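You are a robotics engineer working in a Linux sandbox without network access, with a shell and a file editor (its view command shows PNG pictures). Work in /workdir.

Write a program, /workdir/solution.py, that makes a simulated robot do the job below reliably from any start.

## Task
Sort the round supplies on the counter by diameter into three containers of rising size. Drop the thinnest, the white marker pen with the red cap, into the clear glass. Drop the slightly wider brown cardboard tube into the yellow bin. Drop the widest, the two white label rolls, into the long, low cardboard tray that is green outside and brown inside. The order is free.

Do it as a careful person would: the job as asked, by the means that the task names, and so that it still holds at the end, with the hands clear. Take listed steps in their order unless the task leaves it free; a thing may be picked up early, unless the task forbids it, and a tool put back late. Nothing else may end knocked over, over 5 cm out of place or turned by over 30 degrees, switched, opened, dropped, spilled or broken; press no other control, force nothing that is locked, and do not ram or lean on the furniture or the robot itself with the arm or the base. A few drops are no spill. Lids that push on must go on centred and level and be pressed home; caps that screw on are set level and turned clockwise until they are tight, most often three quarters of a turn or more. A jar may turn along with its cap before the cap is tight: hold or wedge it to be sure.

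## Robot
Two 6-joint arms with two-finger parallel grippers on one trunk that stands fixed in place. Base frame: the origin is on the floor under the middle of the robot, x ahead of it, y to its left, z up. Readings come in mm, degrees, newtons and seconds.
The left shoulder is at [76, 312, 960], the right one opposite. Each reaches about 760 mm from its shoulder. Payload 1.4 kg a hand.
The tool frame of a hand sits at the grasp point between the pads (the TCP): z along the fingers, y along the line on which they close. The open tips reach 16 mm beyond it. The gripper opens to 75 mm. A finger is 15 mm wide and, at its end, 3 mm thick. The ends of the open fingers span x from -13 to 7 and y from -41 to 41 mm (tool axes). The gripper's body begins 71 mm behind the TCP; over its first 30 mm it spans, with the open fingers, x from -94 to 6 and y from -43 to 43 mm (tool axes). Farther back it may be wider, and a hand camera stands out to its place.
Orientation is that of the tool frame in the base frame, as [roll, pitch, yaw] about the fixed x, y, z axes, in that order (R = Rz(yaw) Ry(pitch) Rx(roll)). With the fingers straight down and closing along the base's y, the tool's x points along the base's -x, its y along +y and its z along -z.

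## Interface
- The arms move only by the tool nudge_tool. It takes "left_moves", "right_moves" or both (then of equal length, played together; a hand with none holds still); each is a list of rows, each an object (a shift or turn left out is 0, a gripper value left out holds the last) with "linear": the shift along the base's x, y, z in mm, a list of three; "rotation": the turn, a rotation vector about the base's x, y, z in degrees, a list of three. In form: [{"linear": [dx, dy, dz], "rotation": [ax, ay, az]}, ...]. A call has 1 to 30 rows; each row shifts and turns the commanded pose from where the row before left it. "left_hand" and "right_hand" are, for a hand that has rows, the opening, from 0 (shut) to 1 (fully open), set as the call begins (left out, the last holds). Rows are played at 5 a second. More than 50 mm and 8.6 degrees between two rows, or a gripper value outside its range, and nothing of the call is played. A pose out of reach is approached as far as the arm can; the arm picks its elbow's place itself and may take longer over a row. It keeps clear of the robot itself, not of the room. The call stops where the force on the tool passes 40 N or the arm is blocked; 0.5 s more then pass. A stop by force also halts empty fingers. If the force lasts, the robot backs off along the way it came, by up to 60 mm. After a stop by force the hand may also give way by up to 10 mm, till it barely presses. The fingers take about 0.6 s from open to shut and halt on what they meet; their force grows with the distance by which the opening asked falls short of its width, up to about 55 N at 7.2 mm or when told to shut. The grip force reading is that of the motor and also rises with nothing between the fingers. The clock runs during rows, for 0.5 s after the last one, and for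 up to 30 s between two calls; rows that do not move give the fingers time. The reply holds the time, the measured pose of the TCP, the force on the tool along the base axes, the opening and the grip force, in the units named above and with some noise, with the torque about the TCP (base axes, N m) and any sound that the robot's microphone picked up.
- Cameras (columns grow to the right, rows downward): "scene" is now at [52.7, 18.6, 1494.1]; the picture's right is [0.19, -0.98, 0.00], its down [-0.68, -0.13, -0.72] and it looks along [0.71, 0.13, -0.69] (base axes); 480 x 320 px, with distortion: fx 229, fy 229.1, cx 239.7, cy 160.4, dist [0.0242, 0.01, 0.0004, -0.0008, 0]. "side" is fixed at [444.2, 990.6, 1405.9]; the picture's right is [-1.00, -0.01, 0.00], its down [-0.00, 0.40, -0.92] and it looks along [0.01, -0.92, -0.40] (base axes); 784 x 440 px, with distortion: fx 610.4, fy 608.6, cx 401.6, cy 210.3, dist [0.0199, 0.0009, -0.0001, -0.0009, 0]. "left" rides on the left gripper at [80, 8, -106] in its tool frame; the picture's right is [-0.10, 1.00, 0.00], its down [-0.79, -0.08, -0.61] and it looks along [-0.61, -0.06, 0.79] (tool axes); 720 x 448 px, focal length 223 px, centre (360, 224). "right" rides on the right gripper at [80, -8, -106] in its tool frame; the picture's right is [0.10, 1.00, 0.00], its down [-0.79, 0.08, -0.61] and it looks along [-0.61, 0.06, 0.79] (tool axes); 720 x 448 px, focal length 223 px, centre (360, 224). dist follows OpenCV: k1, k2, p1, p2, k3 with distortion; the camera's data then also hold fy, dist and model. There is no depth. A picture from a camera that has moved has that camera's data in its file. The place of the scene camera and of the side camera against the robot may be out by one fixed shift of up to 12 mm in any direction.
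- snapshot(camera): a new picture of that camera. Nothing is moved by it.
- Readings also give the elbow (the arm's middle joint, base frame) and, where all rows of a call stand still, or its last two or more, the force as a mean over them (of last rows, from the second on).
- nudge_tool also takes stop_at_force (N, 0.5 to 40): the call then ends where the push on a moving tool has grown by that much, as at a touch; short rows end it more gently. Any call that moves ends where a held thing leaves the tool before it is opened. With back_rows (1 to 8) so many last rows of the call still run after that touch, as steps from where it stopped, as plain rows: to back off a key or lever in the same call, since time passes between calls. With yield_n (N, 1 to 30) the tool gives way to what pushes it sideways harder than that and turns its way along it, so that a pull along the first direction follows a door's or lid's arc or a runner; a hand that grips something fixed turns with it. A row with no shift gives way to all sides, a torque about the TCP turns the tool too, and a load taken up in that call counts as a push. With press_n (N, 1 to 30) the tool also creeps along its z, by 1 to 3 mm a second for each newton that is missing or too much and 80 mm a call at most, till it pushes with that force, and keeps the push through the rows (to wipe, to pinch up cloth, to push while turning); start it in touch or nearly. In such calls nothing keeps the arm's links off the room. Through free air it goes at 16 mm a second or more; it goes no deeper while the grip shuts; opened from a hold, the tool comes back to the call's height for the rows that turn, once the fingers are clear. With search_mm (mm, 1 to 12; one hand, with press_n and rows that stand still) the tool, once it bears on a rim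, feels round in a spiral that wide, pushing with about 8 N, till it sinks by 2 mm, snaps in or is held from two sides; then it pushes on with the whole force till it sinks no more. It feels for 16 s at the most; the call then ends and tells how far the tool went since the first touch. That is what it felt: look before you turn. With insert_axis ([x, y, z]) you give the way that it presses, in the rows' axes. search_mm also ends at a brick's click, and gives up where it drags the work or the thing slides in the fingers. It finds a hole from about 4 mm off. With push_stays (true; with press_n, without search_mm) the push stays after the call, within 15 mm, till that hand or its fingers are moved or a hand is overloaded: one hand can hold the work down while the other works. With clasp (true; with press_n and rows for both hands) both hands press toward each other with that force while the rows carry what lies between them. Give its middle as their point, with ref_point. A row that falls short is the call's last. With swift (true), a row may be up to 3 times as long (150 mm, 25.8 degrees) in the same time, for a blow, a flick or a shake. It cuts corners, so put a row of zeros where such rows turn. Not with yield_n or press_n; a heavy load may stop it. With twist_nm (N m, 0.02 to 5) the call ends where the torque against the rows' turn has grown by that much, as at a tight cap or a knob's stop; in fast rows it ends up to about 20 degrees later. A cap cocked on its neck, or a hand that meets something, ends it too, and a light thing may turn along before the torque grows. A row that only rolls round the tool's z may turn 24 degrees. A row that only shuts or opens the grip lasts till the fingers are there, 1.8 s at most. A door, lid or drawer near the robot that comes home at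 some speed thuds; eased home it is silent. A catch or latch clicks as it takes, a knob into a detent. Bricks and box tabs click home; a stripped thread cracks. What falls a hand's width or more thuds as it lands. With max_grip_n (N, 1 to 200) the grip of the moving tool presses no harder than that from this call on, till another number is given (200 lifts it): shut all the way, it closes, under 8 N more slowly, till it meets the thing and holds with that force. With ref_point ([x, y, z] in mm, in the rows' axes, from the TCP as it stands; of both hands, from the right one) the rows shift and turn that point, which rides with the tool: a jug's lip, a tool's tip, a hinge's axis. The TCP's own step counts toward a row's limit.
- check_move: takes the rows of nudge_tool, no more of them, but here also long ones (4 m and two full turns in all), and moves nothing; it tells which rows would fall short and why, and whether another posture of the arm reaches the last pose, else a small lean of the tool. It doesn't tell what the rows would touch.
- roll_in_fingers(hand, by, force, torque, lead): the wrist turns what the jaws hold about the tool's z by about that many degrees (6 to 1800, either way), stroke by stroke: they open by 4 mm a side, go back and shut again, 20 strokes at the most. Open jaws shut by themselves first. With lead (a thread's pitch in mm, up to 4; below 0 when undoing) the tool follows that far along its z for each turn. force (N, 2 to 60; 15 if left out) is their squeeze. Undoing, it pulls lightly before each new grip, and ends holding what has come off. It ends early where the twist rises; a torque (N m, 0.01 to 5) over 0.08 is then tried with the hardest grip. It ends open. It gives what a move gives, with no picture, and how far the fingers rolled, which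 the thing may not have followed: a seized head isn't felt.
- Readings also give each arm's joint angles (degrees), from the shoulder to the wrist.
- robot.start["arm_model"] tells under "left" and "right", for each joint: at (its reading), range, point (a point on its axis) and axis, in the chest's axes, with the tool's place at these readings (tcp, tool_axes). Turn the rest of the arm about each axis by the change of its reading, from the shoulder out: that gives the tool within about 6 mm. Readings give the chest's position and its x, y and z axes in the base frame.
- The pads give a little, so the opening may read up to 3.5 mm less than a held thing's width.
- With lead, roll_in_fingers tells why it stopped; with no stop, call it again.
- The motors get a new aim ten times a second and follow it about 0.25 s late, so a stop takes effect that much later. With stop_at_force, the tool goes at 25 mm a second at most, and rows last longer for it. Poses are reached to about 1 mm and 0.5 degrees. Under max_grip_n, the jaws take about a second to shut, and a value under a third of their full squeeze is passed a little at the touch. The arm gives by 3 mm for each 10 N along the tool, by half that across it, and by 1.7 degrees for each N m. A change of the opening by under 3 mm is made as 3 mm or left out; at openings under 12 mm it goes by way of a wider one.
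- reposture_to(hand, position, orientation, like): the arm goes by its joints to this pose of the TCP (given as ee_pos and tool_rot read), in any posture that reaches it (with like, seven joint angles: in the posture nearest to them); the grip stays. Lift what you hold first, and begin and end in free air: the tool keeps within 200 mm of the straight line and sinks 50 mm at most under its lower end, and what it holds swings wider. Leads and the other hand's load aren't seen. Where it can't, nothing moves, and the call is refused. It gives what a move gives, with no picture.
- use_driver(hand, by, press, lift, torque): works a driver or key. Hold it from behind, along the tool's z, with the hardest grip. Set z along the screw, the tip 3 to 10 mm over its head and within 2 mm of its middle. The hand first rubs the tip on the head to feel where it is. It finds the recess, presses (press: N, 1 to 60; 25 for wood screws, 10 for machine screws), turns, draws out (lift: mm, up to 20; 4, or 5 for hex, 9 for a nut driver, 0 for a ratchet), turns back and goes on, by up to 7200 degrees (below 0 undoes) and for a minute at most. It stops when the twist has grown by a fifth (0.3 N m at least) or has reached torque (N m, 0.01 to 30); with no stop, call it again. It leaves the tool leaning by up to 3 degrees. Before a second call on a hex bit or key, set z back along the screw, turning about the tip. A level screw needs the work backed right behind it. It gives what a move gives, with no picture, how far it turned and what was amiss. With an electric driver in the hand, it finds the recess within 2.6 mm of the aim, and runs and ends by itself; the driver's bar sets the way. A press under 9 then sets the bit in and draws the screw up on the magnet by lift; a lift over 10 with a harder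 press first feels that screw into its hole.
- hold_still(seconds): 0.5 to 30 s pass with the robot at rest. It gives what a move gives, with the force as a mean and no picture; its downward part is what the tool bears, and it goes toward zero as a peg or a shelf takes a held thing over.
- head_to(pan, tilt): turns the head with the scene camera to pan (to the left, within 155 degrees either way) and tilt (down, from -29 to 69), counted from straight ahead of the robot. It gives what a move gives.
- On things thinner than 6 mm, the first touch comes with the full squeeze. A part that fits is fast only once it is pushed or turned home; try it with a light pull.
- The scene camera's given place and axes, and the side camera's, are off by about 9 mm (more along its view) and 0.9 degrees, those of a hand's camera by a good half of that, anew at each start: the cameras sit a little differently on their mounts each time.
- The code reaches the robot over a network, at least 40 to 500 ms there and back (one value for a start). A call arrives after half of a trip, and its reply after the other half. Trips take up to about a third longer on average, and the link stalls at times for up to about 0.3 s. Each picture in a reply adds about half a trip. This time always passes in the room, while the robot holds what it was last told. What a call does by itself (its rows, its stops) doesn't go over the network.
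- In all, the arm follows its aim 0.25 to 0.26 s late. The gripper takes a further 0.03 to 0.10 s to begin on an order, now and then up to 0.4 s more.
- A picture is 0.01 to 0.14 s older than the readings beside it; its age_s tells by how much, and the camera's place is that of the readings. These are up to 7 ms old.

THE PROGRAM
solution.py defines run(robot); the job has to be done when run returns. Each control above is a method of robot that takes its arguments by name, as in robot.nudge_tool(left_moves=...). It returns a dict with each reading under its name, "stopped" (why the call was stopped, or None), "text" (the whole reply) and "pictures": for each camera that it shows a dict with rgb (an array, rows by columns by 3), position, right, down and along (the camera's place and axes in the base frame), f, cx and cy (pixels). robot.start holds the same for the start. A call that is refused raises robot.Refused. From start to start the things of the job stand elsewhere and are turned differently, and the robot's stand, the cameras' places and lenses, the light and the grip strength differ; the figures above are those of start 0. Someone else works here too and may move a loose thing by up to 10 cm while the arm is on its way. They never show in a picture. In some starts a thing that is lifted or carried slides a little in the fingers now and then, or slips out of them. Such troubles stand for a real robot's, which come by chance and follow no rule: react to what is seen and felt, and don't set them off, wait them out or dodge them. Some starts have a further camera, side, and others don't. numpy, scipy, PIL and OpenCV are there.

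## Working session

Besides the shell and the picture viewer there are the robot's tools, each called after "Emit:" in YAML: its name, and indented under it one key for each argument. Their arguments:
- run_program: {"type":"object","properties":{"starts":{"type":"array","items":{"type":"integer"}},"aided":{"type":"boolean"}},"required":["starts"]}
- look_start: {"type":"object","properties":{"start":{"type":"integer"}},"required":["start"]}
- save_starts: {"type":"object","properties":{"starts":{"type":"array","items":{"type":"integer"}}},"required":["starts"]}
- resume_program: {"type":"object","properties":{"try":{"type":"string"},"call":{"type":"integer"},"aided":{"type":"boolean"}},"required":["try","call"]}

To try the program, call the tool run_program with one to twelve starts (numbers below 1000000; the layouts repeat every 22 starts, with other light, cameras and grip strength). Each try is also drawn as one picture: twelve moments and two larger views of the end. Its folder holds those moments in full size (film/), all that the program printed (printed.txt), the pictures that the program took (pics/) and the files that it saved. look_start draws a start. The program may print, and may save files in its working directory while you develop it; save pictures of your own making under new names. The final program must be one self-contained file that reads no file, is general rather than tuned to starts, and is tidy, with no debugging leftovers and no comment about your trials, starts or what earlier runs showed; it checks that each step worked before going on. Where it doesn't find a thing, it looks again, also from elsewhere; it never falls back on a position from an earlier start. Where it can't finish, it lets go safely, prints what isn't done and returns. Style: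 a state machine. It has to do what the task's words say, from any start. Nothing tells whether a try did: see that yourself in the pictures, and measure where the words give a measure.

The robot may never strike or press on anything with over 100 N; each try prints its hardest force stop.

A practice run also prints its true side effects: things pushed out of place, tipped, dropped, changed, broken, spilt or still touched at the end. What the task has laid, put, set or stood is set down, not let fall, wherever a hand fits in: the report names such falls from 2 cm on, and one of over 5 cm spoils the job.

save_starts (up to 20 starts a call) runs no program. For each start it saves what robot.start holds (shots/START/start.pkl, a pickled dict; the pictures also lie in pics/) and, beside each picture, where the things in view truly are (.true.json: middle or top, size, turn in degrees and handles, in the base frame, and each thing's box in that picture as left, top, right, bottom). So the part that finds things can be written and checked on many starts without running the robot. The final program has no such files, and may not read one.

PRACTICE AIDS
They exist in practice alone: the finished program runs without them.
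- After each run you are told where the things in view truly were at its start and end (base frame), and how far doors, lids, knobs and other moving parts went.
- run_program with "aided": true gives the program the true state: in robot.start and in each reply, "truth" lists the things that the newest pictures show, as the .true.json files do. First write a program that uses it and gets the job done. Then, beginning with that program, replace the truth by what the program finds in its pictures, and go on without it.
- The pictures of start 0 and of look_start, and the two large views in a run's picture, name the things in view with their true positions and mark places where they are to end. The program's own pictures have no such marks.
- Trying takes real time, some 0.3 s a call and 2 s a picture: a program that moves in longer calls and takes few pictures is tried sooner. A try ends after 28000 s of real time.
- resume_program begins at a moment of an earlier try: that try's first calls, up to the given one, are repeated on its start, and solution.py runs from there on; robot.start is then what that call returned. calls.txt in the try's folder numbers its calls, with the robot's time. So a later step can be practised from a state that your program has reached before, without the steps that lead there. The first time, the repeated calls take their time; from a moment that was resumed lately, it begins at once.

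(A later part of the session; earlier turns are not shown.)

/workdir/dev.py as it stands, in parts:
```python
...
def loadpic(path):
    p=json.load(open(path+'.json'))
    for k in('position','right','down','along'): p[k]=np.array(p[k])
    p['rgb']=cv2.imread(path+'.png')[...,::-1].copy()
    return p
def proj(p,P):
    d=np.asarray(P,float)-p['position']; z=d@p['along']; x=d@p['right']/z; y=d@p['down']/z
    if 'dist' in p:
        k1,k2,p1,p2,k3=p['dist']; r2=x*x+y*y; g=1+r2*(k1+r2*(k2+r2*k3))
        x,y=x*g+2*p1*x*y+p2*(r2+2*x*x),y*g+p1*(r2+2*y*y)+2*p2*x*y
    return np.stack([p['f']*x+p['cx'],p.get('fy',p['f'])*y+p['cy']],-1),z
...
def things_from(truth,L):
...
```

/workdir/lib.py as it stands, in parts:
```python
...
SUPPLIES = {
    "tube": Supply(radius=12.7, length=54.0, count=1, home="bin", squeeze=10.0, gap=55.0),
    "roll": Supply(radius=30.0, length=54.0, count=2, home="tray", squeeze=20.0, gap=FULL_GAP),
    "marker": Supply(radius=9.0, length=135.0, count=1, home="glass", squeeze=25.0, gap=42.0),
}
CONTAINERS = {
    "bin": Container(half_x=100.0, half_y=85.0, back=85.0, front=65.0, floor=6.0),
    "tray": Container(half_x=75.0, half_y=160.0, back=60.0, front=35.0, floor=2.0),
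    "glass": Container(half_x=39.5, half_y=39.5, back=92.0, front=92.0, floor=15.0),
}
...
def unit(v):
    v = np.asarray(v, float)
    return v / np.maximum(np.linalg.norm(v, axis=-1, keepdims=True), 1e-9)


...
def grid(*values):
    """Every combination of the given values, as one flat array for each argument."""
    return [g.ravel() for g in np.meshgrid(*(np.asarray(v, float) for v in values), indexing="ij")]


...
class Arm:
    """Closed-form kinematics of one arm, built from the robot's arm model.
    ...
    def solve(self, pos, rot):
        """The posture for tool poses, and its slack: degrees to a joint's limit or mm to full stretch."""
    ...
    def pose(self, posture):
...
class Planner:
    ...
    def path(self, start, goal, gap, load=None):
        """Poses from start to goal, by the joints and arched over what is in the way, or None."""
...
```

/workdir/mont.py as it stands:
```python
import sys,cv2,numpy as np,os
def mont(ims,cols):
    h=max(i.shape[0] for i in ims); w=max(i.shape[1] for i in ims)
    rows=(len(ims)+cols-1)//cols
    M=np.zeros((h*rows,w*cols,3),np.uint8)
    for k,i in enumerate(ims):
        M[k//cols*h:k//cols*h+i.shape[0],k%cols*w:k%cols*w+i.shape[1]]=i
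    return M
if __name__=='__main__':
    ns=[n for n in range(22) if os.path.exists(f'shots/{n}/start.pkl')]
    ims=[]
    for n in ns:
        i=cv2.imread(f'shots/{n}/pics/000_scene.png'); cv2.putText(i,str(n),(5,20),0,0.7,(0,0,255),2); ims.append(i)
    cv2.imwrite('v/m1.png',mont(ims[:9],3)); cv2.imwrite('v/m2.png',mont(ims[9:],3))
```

View /workdir/v/a.png

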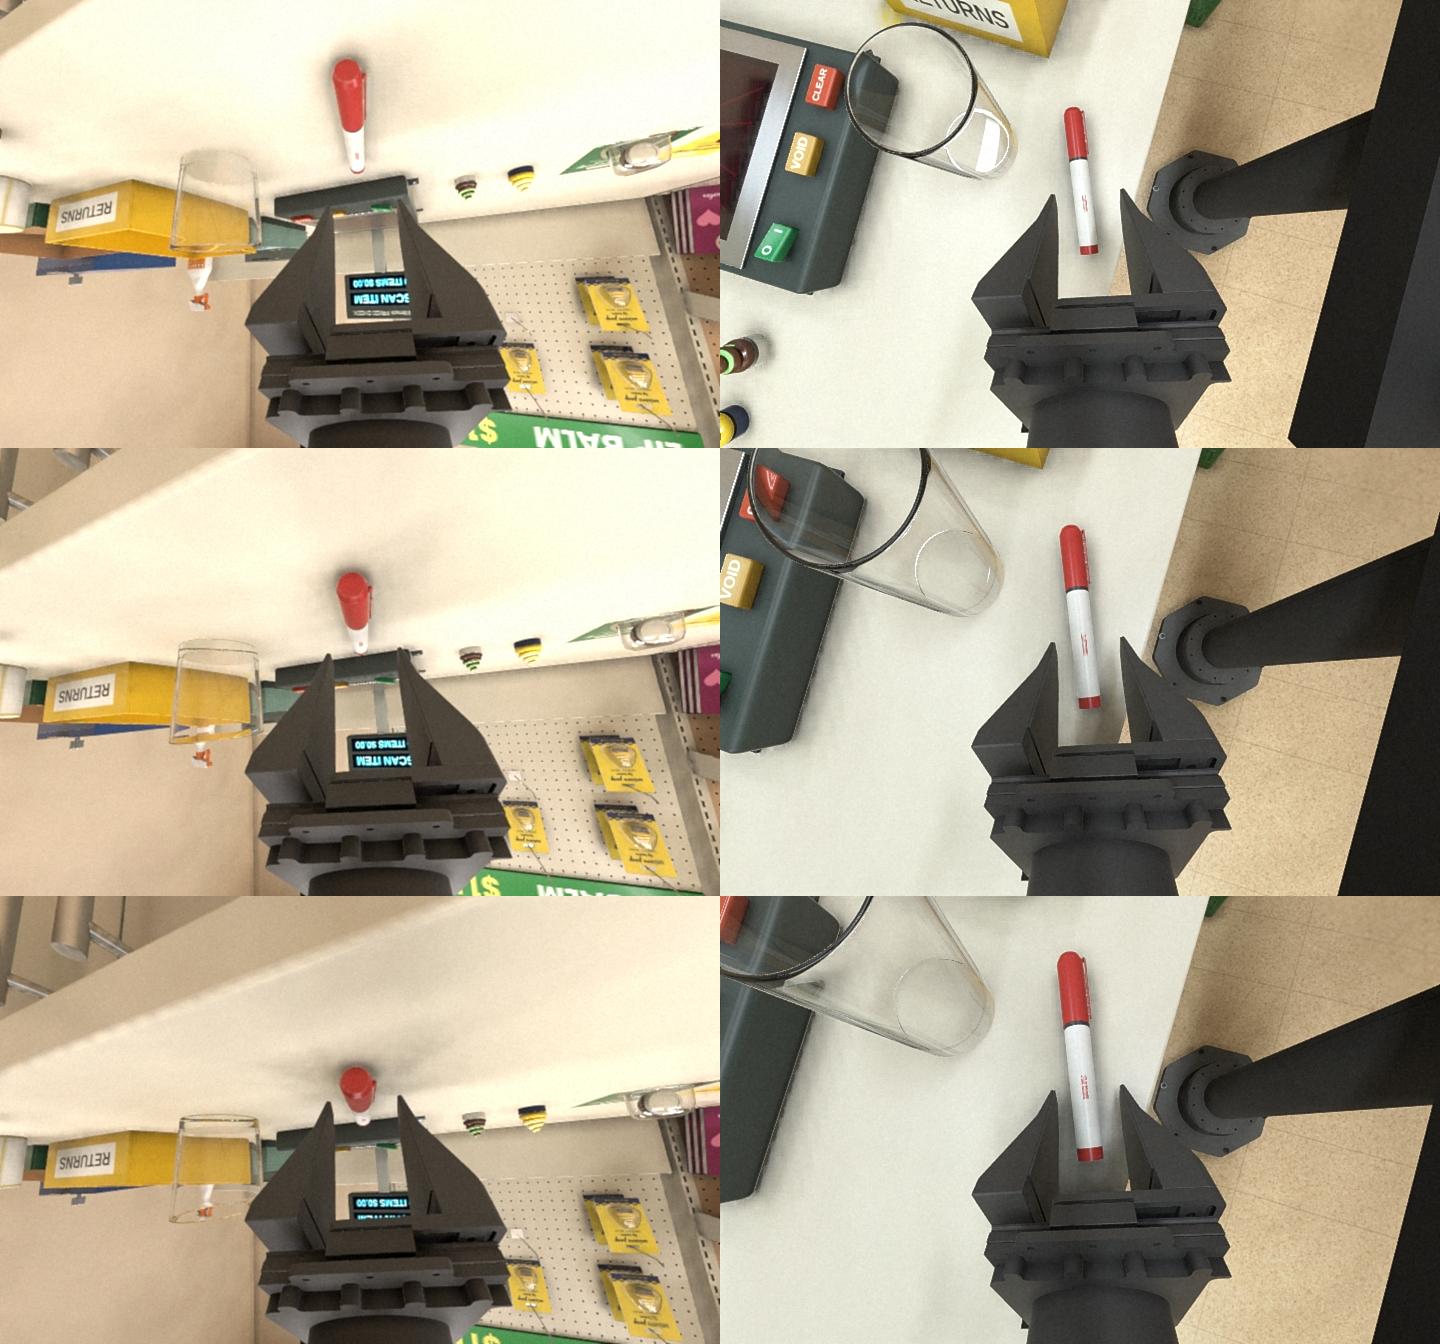

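```bash
cd /workdir && cat >> dev.py <<'E'
def looks(run):
    """log entries of a run with their picture paths"""
    L=json.load(open(run+'/log.json'))
    fs=[f[:-4] for f in sorted(glob.glob(run+'/pics/*.png')) if not os.path.basename(f).startswith('000_')]
    for l,f in zip(L,fs):
        assert f.endswith(l['cam']),(f,l['cam'])
        l['file']=f
    return L[:len(fs)]
E
python3 -c "
from mont import *
from dev import *
ims=[]
for s in (1,6):
    ims+=[cv2.imread(l['file']+'.png')[:290] for l in looks(f'runs/009_start{s}')[:4]]
cv2.imwrite('v/a.png',mont(ims,2))
"
```

```text
(no output)
```

View /workdir/v/a.png

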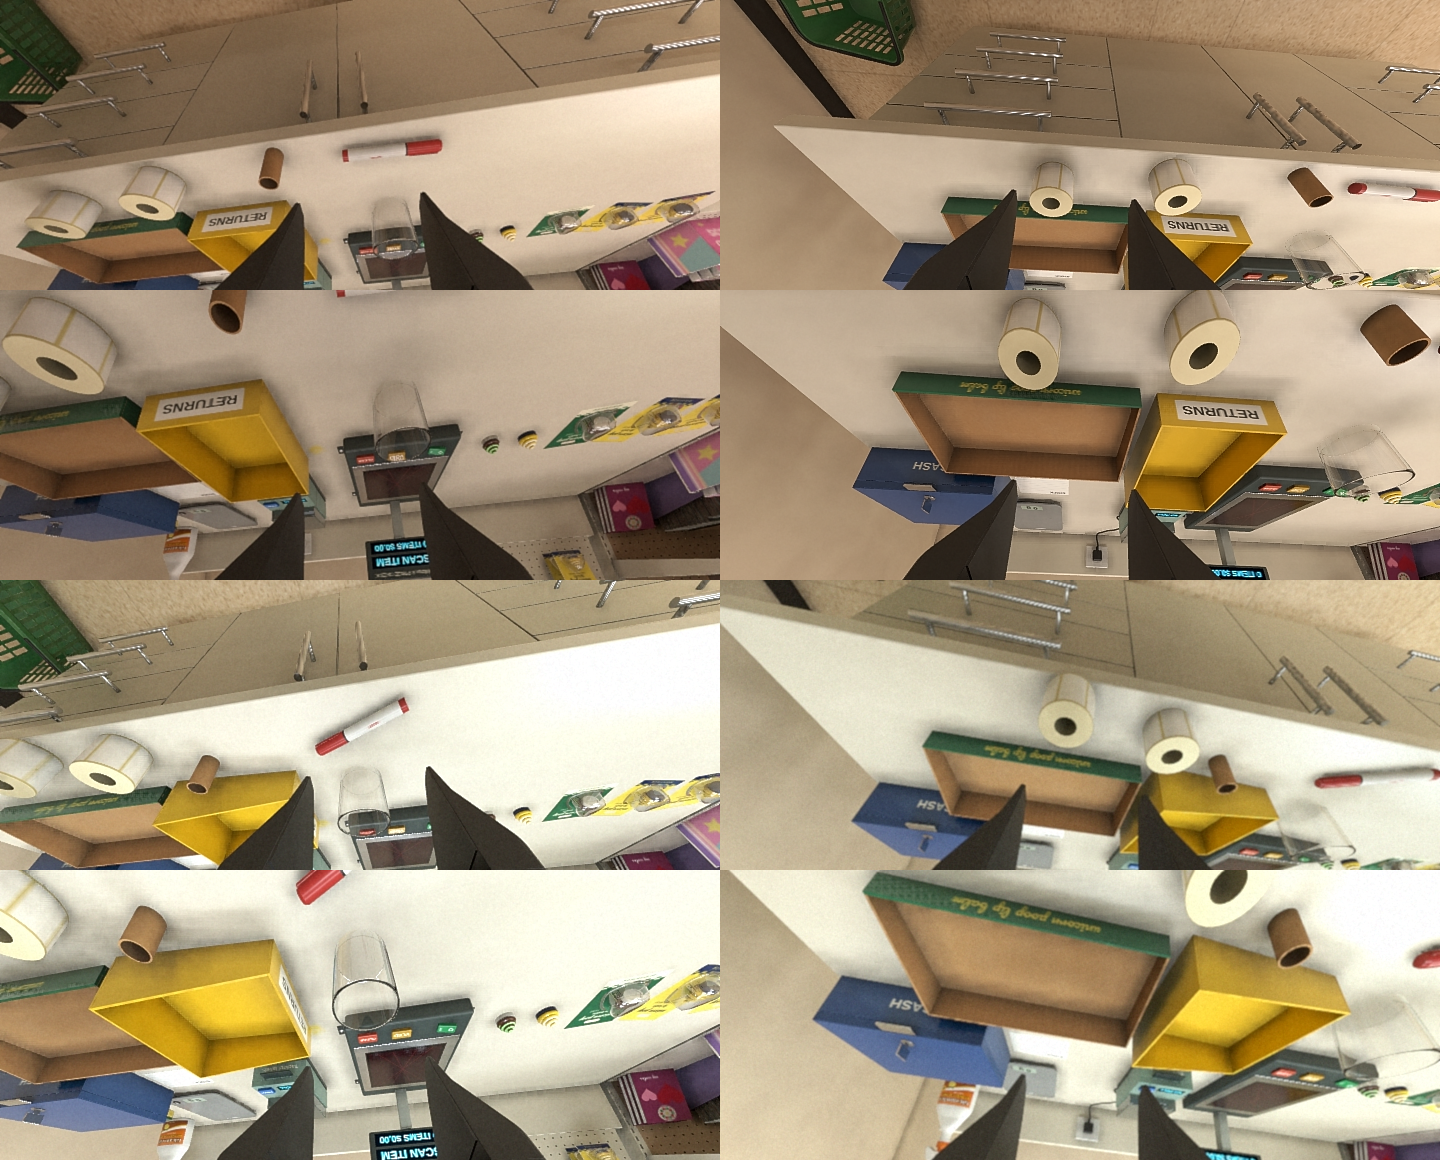

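```bash
cd /workdir && cat > t_over.py <<'E'
import sys
from dev import *
import lib as L
from mont import mont
def draw(im,p,th,col=(255,0,255)):
    if th.kind in('bin','tray'):
        c=L.CONTAINERS[th.kind]; a=th.axis; b=np.cross(L.UP,a)
        P=[[th.centre+a*sx*c.half_x+b*sy*c.half_y+L.UP*z for sx,sy in((1,1),(1,-1),(-1,-1),(-1,1),(1,1))] for z in(0,c.back)]
    else:
        if th.kind=='glass': r,l,c,a=39.5,92,th.centre+L.UP*46,L.UP
        else: s=L.SUPPLIES[th.kind]; r,l,c,a=s.radius,s.length,th.centre,th.axis
        u=L.unit(np.cross(a,[0.3,0.2,0.5])); v=np.cross(a,u); t=np.linspace(0,2*np.pi,30)[:,None]
        P=[c+a*e*l/2+r*(u*np.cos(t)+v*np.sin(t)) for e in(-1,1)]
    for q in P:
        uv,z=proj(p,np.array(q))
        if z.min()>10: cv2.polylines(im,[np.int32(uv*16)],False,col,1,cv2.LINE_AA,4)
if __name__=='__main__':
    ims=[]
    for s in (1,2,4,5,6,7):
        for l in looks(f'runs/009_start{s}')[2:4]:
            p=loadpic(l['file']); im=p['rgb'][...,::-1].copy()
            for th in things_from(l['truth'],L): draw(im,p,th)
            ims.append(im[:240]); print(s,l['cam'],p['position'],p['right'],p['along'],np.round(l['poses'][l['cam']][0]))
    cv2.imwrite('v/a.png',mont(ims,2))
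E
python3 t_over.py
```

```text
1 left [ 372.8  208.1 1140.7] [0.078  0.9961 0.043 ] [ 0.9359 -0.0584 -0.3473] [ 498.  201. 1093.]
1 right [ 376.5 -208.4 1137.3] [-0.0814  0.9958 -0.0426] [ 0.9376  0.0619 -0.3422] [ 500. -200. 1092.]
2 left [ 373.9  208.  1140.1] [0.0792 0.996  0.0412] [ 0.9358 -0.0601 -0.3475] [ 499.  201. 1092.]
2 right [ 376.4 -208.2 1138.1] [-0.0796  0.9958 -0.0444] [ 0.9373  0.0597 -0.3434] [ 499. -200. 1092.]
4 left [ 373.6  207.7 1138.2] [0.0865 0.9951 0.0492] [ 0.9377 -0.0647 -0.3413] [ 499.  200. 1092.]
4 right [ 374.9 -208.5 1138.8] [-0.0797  0.9959 -0.0416] [ 0.9356  0.0602 -0.348 ] [ 497. -201. 1092.]
5 left [ 373.8  208.2 1140.3] [0.0786 0.9959 0.0444] [ 0.9371 -0.0586 -0.344 ] [ 499.  201. 1093.]
5 right [ 375.7 -208.9 1137.7] [-0.0792  0.9959 -0.0422] [ 0.9367  0.0599 -0.3448] [ 499. -201. 1092.]
6 left [ 372.7  208.6 1136.1] [0.0838 0.9956 0.0427] [ 0.9374 -0.0642 -0.3425] [ 499.  200. 1092.]
6 right [ 375.9 -208.4 1138.4] [-0.079   0.9959 -0.0441] [ 0.9362  0.059  -0.3463] [ 499. -201. 1092.]
7 left [ 372.7  207.6 1140.1] [0.0789 0.996  0.0417] [ 0.9346 -0.0594 -0.3509] [ 498.  200. 1091.]
7 right [ 377.2 -209.1 1141.2] [-0.0803  0.9958 -0.0442] [ 0.9375  0.0604 -0.3426] [ 500. -201. 1095.]
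```

View /workdir/v/a.png

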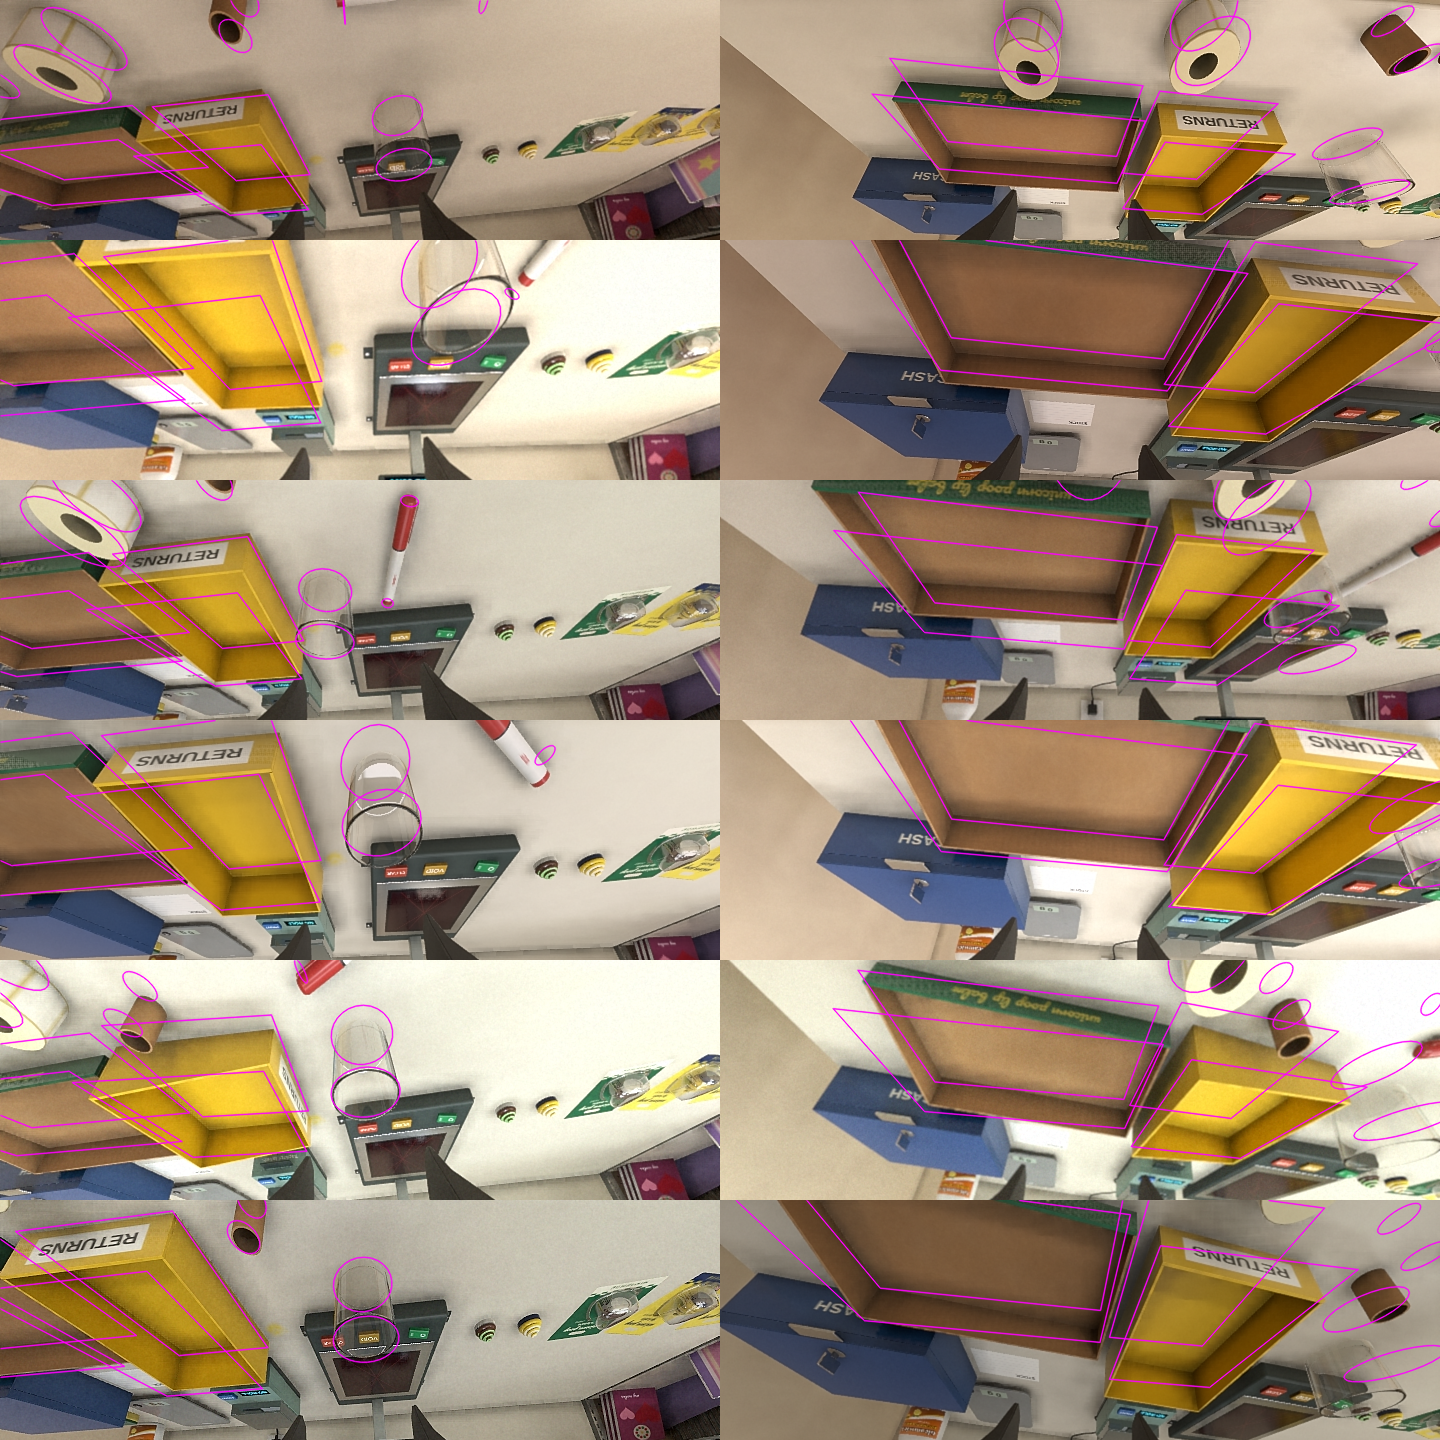

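```bash
cd /workdir && cat > t_manh.py <<'E'
import sys
from dev import *
import lib as L
from scipy.optimize import minimize
from scipy.spatial.transform import Rotation
np.set_printoptions(suppress=True,precision=1,linewidth=200,sign=' ')
lsd=cv2.createLineSegmentDetector()
def manh(p):
    g=cv2.cvtColor(p['rgb'],cv2.COLOR_RGB2GRAY)
    s=lsd.detect(g)[0][:,0].reshape(-1,2,2); ln=np.linalg.norm(s[:,0]-s[:,1],axis=1); m=s.mean(1)
    keep=(ln>18)&~((m[:,1]>185)&(abs(m[:,0]-360)<190)); s=s[keep]; ln=ln[keep]
    d=p['along']+(s[...,:1]+.5-p['cx'])/p['f']*p['right']+(s[...,1:]+.5-p['cy'])/p['f']*p['down']
    n=L.unit(np.cross(d[:,0],d[:,1]))
    def score(r,sig):
        R=Rotation.from_rotvec(np.radians(r)).as_matrix()
        e=np.abs(R@n.T).min(-2)
        return (np.exp(-(e/sig)**2)*ln).sum(-1)
    G=np.stack(L.grid(*[np.arange(-12,12.1,1.5)]*3),-1); r=G[np.argmax(score(G,0.025))]
    for sig in(0.02,0.01): r=minimize(lambda r:-score(r,sig),r,method='Nelder-Mead',options=dict(initial_simplex=r+np.vstack([np.zeros(3),np.eye(3)*0.7]),xatol=.02)).x
    return r,score(r,0.01),ln.sum()
if __name__=='__main__':
  for run in sys.argv[1:]:
    s=int(run.split('start')[1]); S=pickle.load(open(f'shots/{s}/start.pkl','rb'))
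    for h in('left','right'):
        arm=L.Arm(h,S['arm_model'][h],np.array(S['chest position']))
        p0=np.array(S[h+'_ee_pos']);R0=Rotation.from_euler('xyz',S[h+'_tool_rot'],degrees=True).as_matrix()
        items=[(f'{run}/pics/000_{h}','start',p0,R0)]+[(l['file'],l['tag'],*map(np.array,l['poses'][h])) for l in looks(run) if l['cam']==h]
        for f,tag,pos,R in items:
            r,sc,tot=manh(loadpic(f)); q=np.degrees(arm.solve(pos,R)[0])
            print(s,h[0],tag.ljust(7),'q',q.round(0),'err base',r,'tool',R.T@r,int(sc),int(tot))
E
python3 t_manh.py runs/009_start4 runs/009_start6 runs/009_start7 runs/009_start2
```

```text
4 l start   q [  0.  64. -15.   0.  -0.   0.] err base [-0.9  0.2  0.9] tool [ 0.9  0.2 -0.9] 3729 5902
4 l V1      q [-13.  79.  14.  19.   4. -12.] err base [-0.6  0.6  0.6] tool [ 0.3  0.6 -0.8] 3973 7025
4 l V2      q [-14.  63.  30.  32.   7. -12.] err base [-0.7  0.7  0.2] tool [ 0.5  0.7 -0.5] 3168 6477
4 l hover   q [-5. 63. -5. 34. -1.  2.] err base [-0.9  0.9 -0.1] tool [ 0.9  0.8 -0.5] 1336 3510
4 l near    q [ -5.  61. -16.  35.  -2.   3.] err base [-0.9  0.6 -0.1] tool [ 0.8  0.4 -0.5] 1337 2892
4 l at      q [ -5.  60. -20.  35.  -2.   3.] err base [-0.8  0.8  0.5] tool [ 0.5  0.7 -0.9] 1115 2494
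4 l lifted  q [-5. 62. -8. 33. -2.  3.] err base [-0.8  0.6  0. ] tool [ 0.7  0.4 -0.5] 1375 3061
4 l over    q [   2.   39.   16.   23.  -54. -104.] err base [-0.7  1.   0.1] tool [-0.4  0.5 -1.1] 3912 6092
4 l half    q [   2.   39.    7.   23.  -54. -103.] err base [-0.6  0.9  0.1] tool [-0.4  0.4 -0.9] 4415 6234
4 l down    q [   2.   37.   -2.   23.  -55. -105.] err base [-0.7  1.   0.1] tool [-0.4  0.4 -1. ] 3645 6059
4 l out     q [   2.   39.    7.   23.  -55. -105.] err base [-0.7  1.1  0.2] tool [-0.4  0.5 -1.2] 4219 6441
4 l end     q [-14.  84.  22.  27.   6. -13.] err base [-0.7  0.6  0.4] tool [ 0.4  0.6 -0.6] 3753 6458
4 r start   q [  0.  63. -15.   0.   0.  -0.] err base [ 0.6 -6.5 -1. ] tool [-0.5 -6.5  0.9] 3109 5854
4 r V1      q [14. 79. 14. 19. -4. 13.] err base [ 2.4 -6.  -1. ] tool [-2.  -6.1  1.7] 3373 5761
4 r V2      q [14. 62. 30. 31. -7. 13.] err base [ 2.7 -5.8 -0.2] tool [-2.2 -5.8  1.5] 2862 6375
6 l start   q [ -0.  63. -16.   1.   0.   0.] err base [-0.2  2.8 -2.4] tool [ 0.2  2.7  2.4] 3274 5162
6 l V1      q [-14.  79.  14.  19.   4. -13.] err base [ 1.3  2.8 -2.2] tool [-0.5  2.8  2.5] 4412 7392
6 l V2      q [-14.  62.  30.  31.   7. -12.] err base [ 1.7  2.9 -2.1] tool [-0.3  3.   2.6] 2290 5947
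6 l hover   q [  13.   69.  -21.    6.  -39. -101.] err base [ 0.   0.6 -1.7] tool [-1.5 -0.3  0.9] 2794 4754
6 l near    q [  13.   66.  -30.    7.  -39. -101.] err base [ 0.2  0.1 -1.5] tool [-0.9 -0.2  1.1] 1595 3692
6 l at      q [  13.   63.  -34.    7.  -40. -101.] err base [ 0.1  0.5 -1.4] tool [-1.2 -0.2  0.8] 1203 2923
6 l lifted  q [  13.   70.  -21.    7.  -40. -101.] err base [ 0.   0.6 -1.4] tool [-1.3 -0.2  0.7] 2741 4740
6 l over    q [-13.  66.  16.  48.  10.  -9.] err base [ 2.4  3.1 -1.9] tool [-0.1  3.1  3. ] 2662 7102
6 l half    q [-13.  68.   4.  48.  10.  -9.] err base [ 2.3  3.2 -1.8] tool [-0.2  3.2  2.9] 2315 6962
6 l down    q [-13.  69.  -7.  49.  10.  -8.] err base [ 2.2  3.4 -1.4] tool [-0.3  3.4  2.6] 1860 5578
6 l out     q [-13.  69.   7.  50.  10.  -8.] err base [ 2.4  3.1 -1.8] tool [-0.1  3.1  3. ] 2731 7280
6 l end     q [-15.  84.  22.  27.   7. -13.] err base [ 1.7  2.8 -2.1] tool [-0.5  2.8  2.7] 3718 6459
6 r start   q [  0.  82. -23.   0.   0.  -0.] err base [-1.2  0.5  4.7] tool [ 1.2  0.5 -4.7] 1891 4257
6 r V1      q [13. 80. 15. 20. -4. 13.] err base [-2.9  0.7  3.8] tool [ 1.5  0.8 -4.6] 3662 5862
6 r V2      q [14. 62. 30. 31. -7. 12.] err base [-3.6  0.9  2.9] tool [ 1.6  0.9 -4.4] 1787 5356
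7 l start   q [  0.  64. -15.  -1.   0.   0.] err base [ 0.7 -3.1 -0.7] tool [-0.7 -3.2  0.7] 4229 6679
7 l V1      q [-14.  79.  14.  19.   4. -13.] err base [ 0.1 -3.  -0.6] tool [ 0.  -3.   0.6] 3921 6905
7 l V2      q [-14.  62.  30.  31.   7. -13.] err base [ 0.2 -2.9 -0.4] tool [ 0.  -2.9  0.5] 3089 6056
7 l hover   q [-21.  60.  -0.   1.   1.  29.] err base [-0.  -3.4 -0.7] tool [-2.6 -2.2  0.7] 2759 4349
7 l near    q [-22.  56.  -8.   1.   1.  29.] err base [-0.  -3.5 -0.7] tool [-2.7 -2.2  0.6] 2030 4049
7 l at      q [-23.  54. -12.   1.   1.  28.] err base [-0.2 -3.4 -0.7] tool [-2.5 -2.3  0.7] 1763 3919
7 l lifted  q [-21.  59.  -2.  -1.   0.  30.] err base [-0.  -3.4 -0.9] tool [-2.6 -2.2  0.9] 2717 4610
7 l over    q [-15.  80. -24.  89.  15.   0.] err base [ 0.3 -2.6  0.2] tool [-0.2 -2.6  0.3] 2699 4760
7 l half    q [-15.  75. -34.  90.  15.   0.] err base [ 0.3 -2.7 -0. ] tool [ 0.  -2.7  0.3] 2527 5040
7 l down    q [-15.  68. -46.  90.  15.   0.] err base [ 0.2 -2.7  0.5] tool [-0.5 -2.7  0.2] 1955 5227
7 l out     q [-15.  76. -34.  89.  15.   0.] err base [ 0.3 -2.6  0.3] tool [-0.3 -2.5  0.3] 2686 5156
7 l end     q [-15.  85.  20.  26.   8. -14.] err base [ 0.1 -2.9 -0.5] tool [ 0.1 -2.9  0.4] 2645 5277
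7 r start   q [ -0.  82. -22.   1.  -1.  -0.] err base [ 0.9  2.7  4.7] tool [-0.9  2.7 -4.8] 3245 5548
7 r V1      q [14. 80. 16. 20. -5. 13.] err base [-1.8  3.2  4.6] tool [ 0.1  3.2 -5. ] 3146 5624
7 r V2      q [14. 62. 31. 32. -7. 12.] err base [-2.8  3.2  4.5] tool [-0.   3.2 -5.3] 2542 5176
2 l start   q [ 45.  64. -15.   1.   1.  44.] err base [ 2.1 -4.2  2.1] tool [-2.  -4.2 -2.1] 2923 5212
2 l V1      q [-14.  79.  14.  18.   4. -13.] err base [-1.6 -4.3  2. ] tool [ 0.9 -4.3 -2.4] 2855 6005
2 l V2      q [-14.  62.  30.  31.   7. -13.] err base [-2.1 -4.2  1.6] tool [ 0.9 -4.2 -2.5] 3290 7211
2 l hover   q [ 21.  79. -13.  33. -22.  29.] err base [-0.5 -3.8  1.3] tool [-1.2 -3.8 -0.7] 1557 3988
2 l near    q [ 21.  77. -23.  34. -22.  30.] err base [-0.4 -3.9  1.3] tool [-1.3 -3.8 -0.6] 1672 3663
2 l at      q [ 22.  75. -28.  34. -23.  30.] err base [-0.3 -4.1  1.4] tool [-1.5 -4.  -0.6] 1580 3590
2 l lifted  q [ 22.  80. -14.  34. -23.  29.] err base [-0.5 -4.2  1.4] tool [-1.4 -4.2 -0.7] 1397 3916
2 r start   q [ -0.  63. -16.   0.  -0.  -0.] err base [ 0.8  2.6 -1. ] tool [-0.8  2.6  1. ] 3099 5611
2 r V1      q [14. 79. 15. 19. -4. 13.] err base [ 0.4  2.9 -0.7] tool [-0.1  2.9  0.8] 4001 6636
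2 r V2      q [14. 62. 30. 32. -7. 12.] err base [ 0.5  2.9 -0.5] tool [-0.1  2.9  0.7] 3756 6394
```

```bash
cd /workdir && cat > t_off.py <<'E'
import json,sys,numpy as np
from lib import *
from dev import *
from t_manh import manh
from scipy.optimize import least_squares
np.set_printoptions(suppress=True,precision=1,linewidth=200,sign=' ')
run=sys.argv[1]
D=json.load(open(run+'/log.json')); S=D['start']
for h in('right','left'):
    L=[l for l in D['log'] if l['hand']==h]
    fs=[f[:-4] for f in sorted(glob.glob(f'{run}/pics/*_{h}.png'))][1:]
    arm=Arm(h,S['arm_model'][h],np.array(S['chest position']))
    P=np.array([l['p'] for l in L]);R=np.array([l['R'] for l in L]);T=np.array([l['t']['centre'] for l in L])
    M=[manh(loadpic(f)) for f in fs]; E=np.array([m[0] for m in M])
    q=arm.solve(P,R)[0]
    def d2q(d): return np.array([d[0],d[1],d[1]+d[2],d[1]+d[2]+d[3],d[4],d[5]])
    use=np.arange(len(L))>=3
    def res(v,show=False):
        p,r=arm.pose(q+np.radians(d2q(v[:6])))
        e=p+v[6:9]+r@v[9:12]+(r@v[15:18])*np.linspace(0,1,len(L))[:,None]-T
        er=Rotation.from_matrix(r@Rotation.from_rotvec(np.radians(v[12:15])).as_matrix()@R.transpose(0,2,1)).as_rotvec(degrees=True)-E
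        if show:
            for l,a,b,m in zip(L,e,er,M): print('  ',l['tag'].ljust(22),a,b,m[0],int(m[1]))
        return np.concatenate([e[use].ravel(),er.ravel()*3,v[12:15]*2,v[15:18]*0.3,v[:6]*0.1])
    s=least_squares(res,np.zeros(18),loss='soft_l1'); v=s.x
    print(h,'joint offs',v[:6],'shift',v[6:9],'obj',v[9:12],'camrot',v[12:15],'slide',v[15:]); res(v,True)
    p0=np.array(S[h+'_ee_pos']);R0=Rotation.from_euler('xyz',S[h+'_tool_rot'],degrees=True).as_matrix()
    print('  TCP err at start',arm.pose(arm.solve(p0,R0)[0]+np.radians(d2q(v[:6])))[0]+v[6:9]-p0)
E
python3 t_off.py runs/008_start4; ls runs/006_start0 runs/007_start0 runs/007_start4
```

```text
right joint offs [ 0.1  0.1 -0.   6.2  0.5  1.1] shift [-25.9  -3.7   2.1] obj [ 15.8   0.4  20.7] camrot [ 0.1  0.   0. ] slide [ 3.3 -0.2  6.5]
   at                     [-1.7  6.5  1.8] [ 0.1  0.1 -0. ] [ 2.3 -5.9 -0.5] 2864
   grip                   [-0.4  2.4  0. ] [ 0.1  0.   0.2] [ 2.3 -5.9 -0.7] 2869
   lift                   [ 0.4  1.8 -0.2] [ 0.  -0.   0.1] [ 2.4 -5.8 -0.6] 3079
   400,0,1000,0,15,0      [-0.2 -0.4  0.1] [-0.   0.1 -0.1] [ 0.8 -6.3 -0.7] 3169
   400,0,1000,0,15,60     [ 1.4  0.7 -1.2] [ 0.1  0.3 -0. ] [ 0.1 -6.5 -0.8] 2673
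   400,0,1000,0,15,-60    [ 0.   1.1 -1. ] [-0.1  0.1  0.4] [ 1.4 -6.3 -1.2] 3038
   300,0,1020,0,15,0      [-0.9 -0.4  0.7] [ 0.1  0.3  0. ] [ 0.7 -6.5 -0.8] 2843
   450,0,1020,0,45,0      [ 0.2 -0.2  0.2] [ 0.   0.   0.1] [ 1.1 -6.2 -0.4] 3149
   600,0,1020,0,50,0      [-11.9  -7.5   5.3] [-0.1 -0.6 -0.6] [ 1.2 -5.7  0.3] 3427
   450,0,1150,0,60,0      [ 0.2 -0.1 -2. ] [ 0.1  0.1 -0.2] [ 1.  -6.3  0.1] 2587
   450,-25,1050,0,45,0    [ 1.3 -0.  -2.1] [-0.2  0.4 -0. ] [-1.5 -6.5 -0.3] 1975
   450,25,1050,0,45,0     [-0.6  1.5 -0.4] [ 0.3  0.1  0.1] [ 3.2 -5.4 -0.5] 2929
   450,0,1050,60,55,0     [ 1.1 -0.7  1.2] [ 0.1  0.1  0.2] [-0.7 -5.6 -0.6] 2355
   450,0,1050,-60,55,0    [ 0.4  0.8  1.8] [-0.2 -0.1  0.1] [ 2.5 -6.6 -0.5] 1765
   550,0,1100,0,90,0      [ 0.3 -0.5 -0.1] [ 0.1 -0.2 -0.3] [ 0.9 -6.   0.8] 2670
   650,0,1100,0,90,0      [-1.1 -0.4  1. ] [ 0.1 -0.1 -0.5] [ 0.9 -6.1  1. ] 2135
   400,0,1000,0,15,0      [-0.8 -0.4  0.2] [-0.1  0.   0.1] [ 0.7 -6.3 -0.9] 3361
   back                   [ 0.5  2.2 -0.8] [ 0.3 -0.1  0.3] [ 2.  -5.8 -0.8] 3088
  TCP err at start [ 0.4 -0.6 -0.8]
left joint offs [ 0.4  0.1 -0.1 -0.6 -0.9 -0.3] shift [ 1.   0.9  0.5] obj [ 6.  -0.4 12.1] camrot [-0.1 -0.1 -0. ] slide [ 5.7  0.8  2.1]
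   at                     [ 2.   0.   6.6] [-0.4  0.1  0. ] [-0.2  0.8  0.1] 3791
   grip                   [-0.2 -0.7  2.6] [-0.5  0.1 -0. ] [-0.1  0.8  0.2] 3896
   lift                   [-0.2 -1.2  3.1] [-0.5  0.  -0.1] [-0.1  0.9  0.2] 3410
   400,0,1000,0,15,0      [-0.1  1.2  0.2] [ 0.1  0.1  0.1] [-1.   0.4  0.3] 3592
   400,0,1000,0,15,60     [-0.5 -0.6  0.5] [ 0.1  0.1 -0.2] [-1.   0.5  0.7] 2791
   400,0,1000,0,15,-60    [-0.   1.1  0.1] [-0.   0.1  0.2] [-0.9  0.4  0.3] 2405
   300,0,1020,0,15,0      [-0.6 -1.  -0.2] [ 0.   0.3 -0.2] [-1.   0.2  0.7] 4945
   450,0,1020,0,45,0      [-0.  -0.6 -0.5] [ 0.   0.1 -0.1] [-0.9  0.5  0.1] 2219
   600,0,1020,0,50,0      [ 0.3 -0.5  0.8] [ 0.1 -0.2  0. ] [-0.9  0.7 -0.1] 3721
   450,0,1150,0,60,0      [ 1.2  0.5 -1.2] [ 0.2 -0.1  0.1] [-0.9  0.6 -0.3] 4045
   450,-25,1050,0,45,0    [ 0.1  0.2 -0.3] [-0.4  0.1 -0. ] [-0.2  0.7 -0. ] 3735
   450,25,1050,0,45,0     [-0.6  0.5 -0.7] [ 0.6  0.1  0.2] [-1.6  0.  -0.2] 2788
   450,0,1050,60,55,0     [-0.5 -0.1 -0.7] [-0.   0.1  0.1] [-0.8  0.4  0.1] 4328
   450,0,1050,-60,55,0    [ 0.   1.  -0.6] [ 0.2  0.   0.1] [-1.3  0.5  0.2] 4356
   550,0,1100,0,90,0      [ 0.5 -0.6  0.2] [ 0.1 -0.1  0. ] [-0.4  0.7 -0.5] 2816
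   650,0,1100,0,90,0      [-0.1 -0.6  0.3] [ 0.  -0.   0.2] [-0.4  0.6 -0.7] 3763
   400,0,1000,0,15,0      [ 0.6  1.3  0.9] [ 0.2  0.   0.1] [-1.1  0.5  0.4] 3670
   back                   [-0.1 -1.   2.1] [-0.5  0.  -0.1] [-0.1  0.9  0.3] 3598
  TCP err at start [-1.8 -0.   1.3]
runs/006_start0:
calls.txt
film
film.png
pics
printed.txt
solution.py

runs/007_start0:
calls.txt
film
film.png
pics
printed.txt
solution.py

runs/007_start4:
calls.txt
film
film.png
pics
printed.txt
solution.py
```

```bash
cd /workdir
cat > t_tips.py <<'E'
from dev import *
import lib as L
from scipy.spatial.transform import Rotation
from mont import mont
np.set_printoptions(suppress=True,precision=1,linewidth=200,sign=' ')
ims=[]
for h in('left','right'):
  rows=[]
  for s in range(40):
    if not os.path.exists(f'shots/{s}/start.pkl'): continue
    S=pickle.load(open(f'shots/{s}/start.pkl','rb')); p=S['pictures'][h]
    p0=np.array(S[h+'_ee_pos']);R0=Rotation.from_euler('xyz',S[h+'_tool_rot'],degrees=True).as_matrix()
    g=cv2.GaussianBlur(p['rgb'].max(2),(0,0),0.7); dark=(g<np.median(g[340:400,300:420])+35).astype(np.uint8)
    n,lab=cv2.connectedComponents(cv2.morphologyEx(dark,cv2.MORPH_OPEN,np.ones((2,2)))); m=lab==lab[380,360]
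    tips=[]
    for a,b in((280,340),(400,460)):
        ys,xs=np.nonzero(m[170:260,a:b]); y=ys.min(); tips+=[xs[ys<=y+1].mean()+a,y+170]
    pred=proj(p,p0+np.array([[2,-39,16],[2,39,16]])@R0.T)[0].ravel()
    rows.append(np.r_[tips,pred,R0.T@(p['position']-p0),p['f']])
    if s<8 and h=='left': ims.append(cv2.resize(p['rgb'][170:370,190:560,::-1],None,fx=2,fy=2))
  rows=np.array(rows); ok=(rows[:,1]>171)&(rows[:,3]>171); print(h,ok.sum()); print(rows[ok][:10]); print('mean',rows[ok].mean(0)); print('std',rows[ok].std(0)); print('res std',(rows[ok,:4]-rows[ok,4:8]).std(0),'width std',(rows[ok,2]-rows[ok,0]).std())
cv2.imwrite('v/a.png',mont(ims[:4],2))
E
python3 t_tips.py
```

```text
left 35
[[ 303.2  211.   422.5  201.   301.5  208.6  420.5  198.8   80.5    7.6 -107.2  223.2]
 [ 298.   204.   424.4  194.   301.4  209.1  420.6  199.2   80.5    7.5 -106.8  223.2]
 [ 303.2  210.   427.   199.   301.9  208.8  420.9  198.9   80.5    7.4 -107.2  223.2]
 [ 300.5  195.   424.8  185.   302.   210.   421.   200.2   81.1    7.5 -106.7  223.2]
 [ 305.2  205.   428.   195.   301.5  208.4  420.6  198.7   80.2    7.5 -107.2  223.2]
 [ 306.5  196.   429.5  188.   301.5  215.   420.6  205.3   83.6    8.  -104.5  223.2]
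 [ 300.9  216.   415.   207.   301.9  208.6  421.   198.6   80.2    7.5 -107.1  223.2]
 [ 299.5  208.   417.   200.   301.8  209.1  421.1  199.4   80.4    7.3 -106.8  223.2]
 [ 296.5  208.   415.8  197.   301.1  209.5  420.3  199.6   80.5    7.8 -106.8  223.2]
 [ 299.5  208.   423.   197.   301.6  208.9  420.8  199.1   80.1    7.7 -107.   223.2]]
mean [ 299.3  203.9  423.5  194.   301.8  209.1  420.9  199.3   80.6    7.4 -106.9  223.2]
std [ 6.1  5.6  6.6  5.4  0.3  1.4  0.3  1.4  0.7  0.2  0.5  0. ]
res std [ 6.1  6.3  6.6  6.1] width std 4.816662748025742
right 35
[[ 307.9  195.   428.7  206.   298.9  199.6  420.4  209.8   79.2   -7.9 -104.2  223.2]
 [ 293.9  190.   415.   200.   298.8  199.6  420.2  209.8   79.4   -8.  -104.4  223.2]
 [ 299.   196.   425.5  207.   298.9  200.   420.5  210.1   79.3   -7.9 -104.2  223.2]
 [ 305.   199.   426.   209.   299.   199.5  420.4  209.5   79.3   -7.9 -104.4  223.2]
 [ 293.5  199.   424.5  209.   298.4  199.6  419.7  209.8   79.4   -7.7 -104.5  223.2]
 [ 303.1  205.   425.5  216.   299.3  199.8  420.7  209.8   79.3   -8.1 -104.3  223.2]
 [ 296.5  204.   418.8  214.   299.5  199.9  420.9  210.    79.4   -8.  -104.3  223.2]
 [ 304.   197.   417.5  207.   298.5  200.   420.1  210.    79.3   -8.  -104.1  223.2]
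 [ 304.8  204.   423.5  214.   298.5  200.1  419.9  210.1   79.5   -7.8 -104.3  223.2]
 [ 298.7  197.   421.7  207.   298.7  200.3  420.1  210.4   79.3   -7.8 -104.3  223.2]]
mean [ 297.5  195.4  422.1  205.8  298.9  199.9  420.2  209.9   79.4   -7.9 -104.4  223.2]
std [ 5.6  5.9  8.2  6.   0.3  0.4  0.3  0.3  0.2  0.1  0.2  0. ]
res std [ 5.6  5.9  8.2  6. ] width std 8.594728573028668
```

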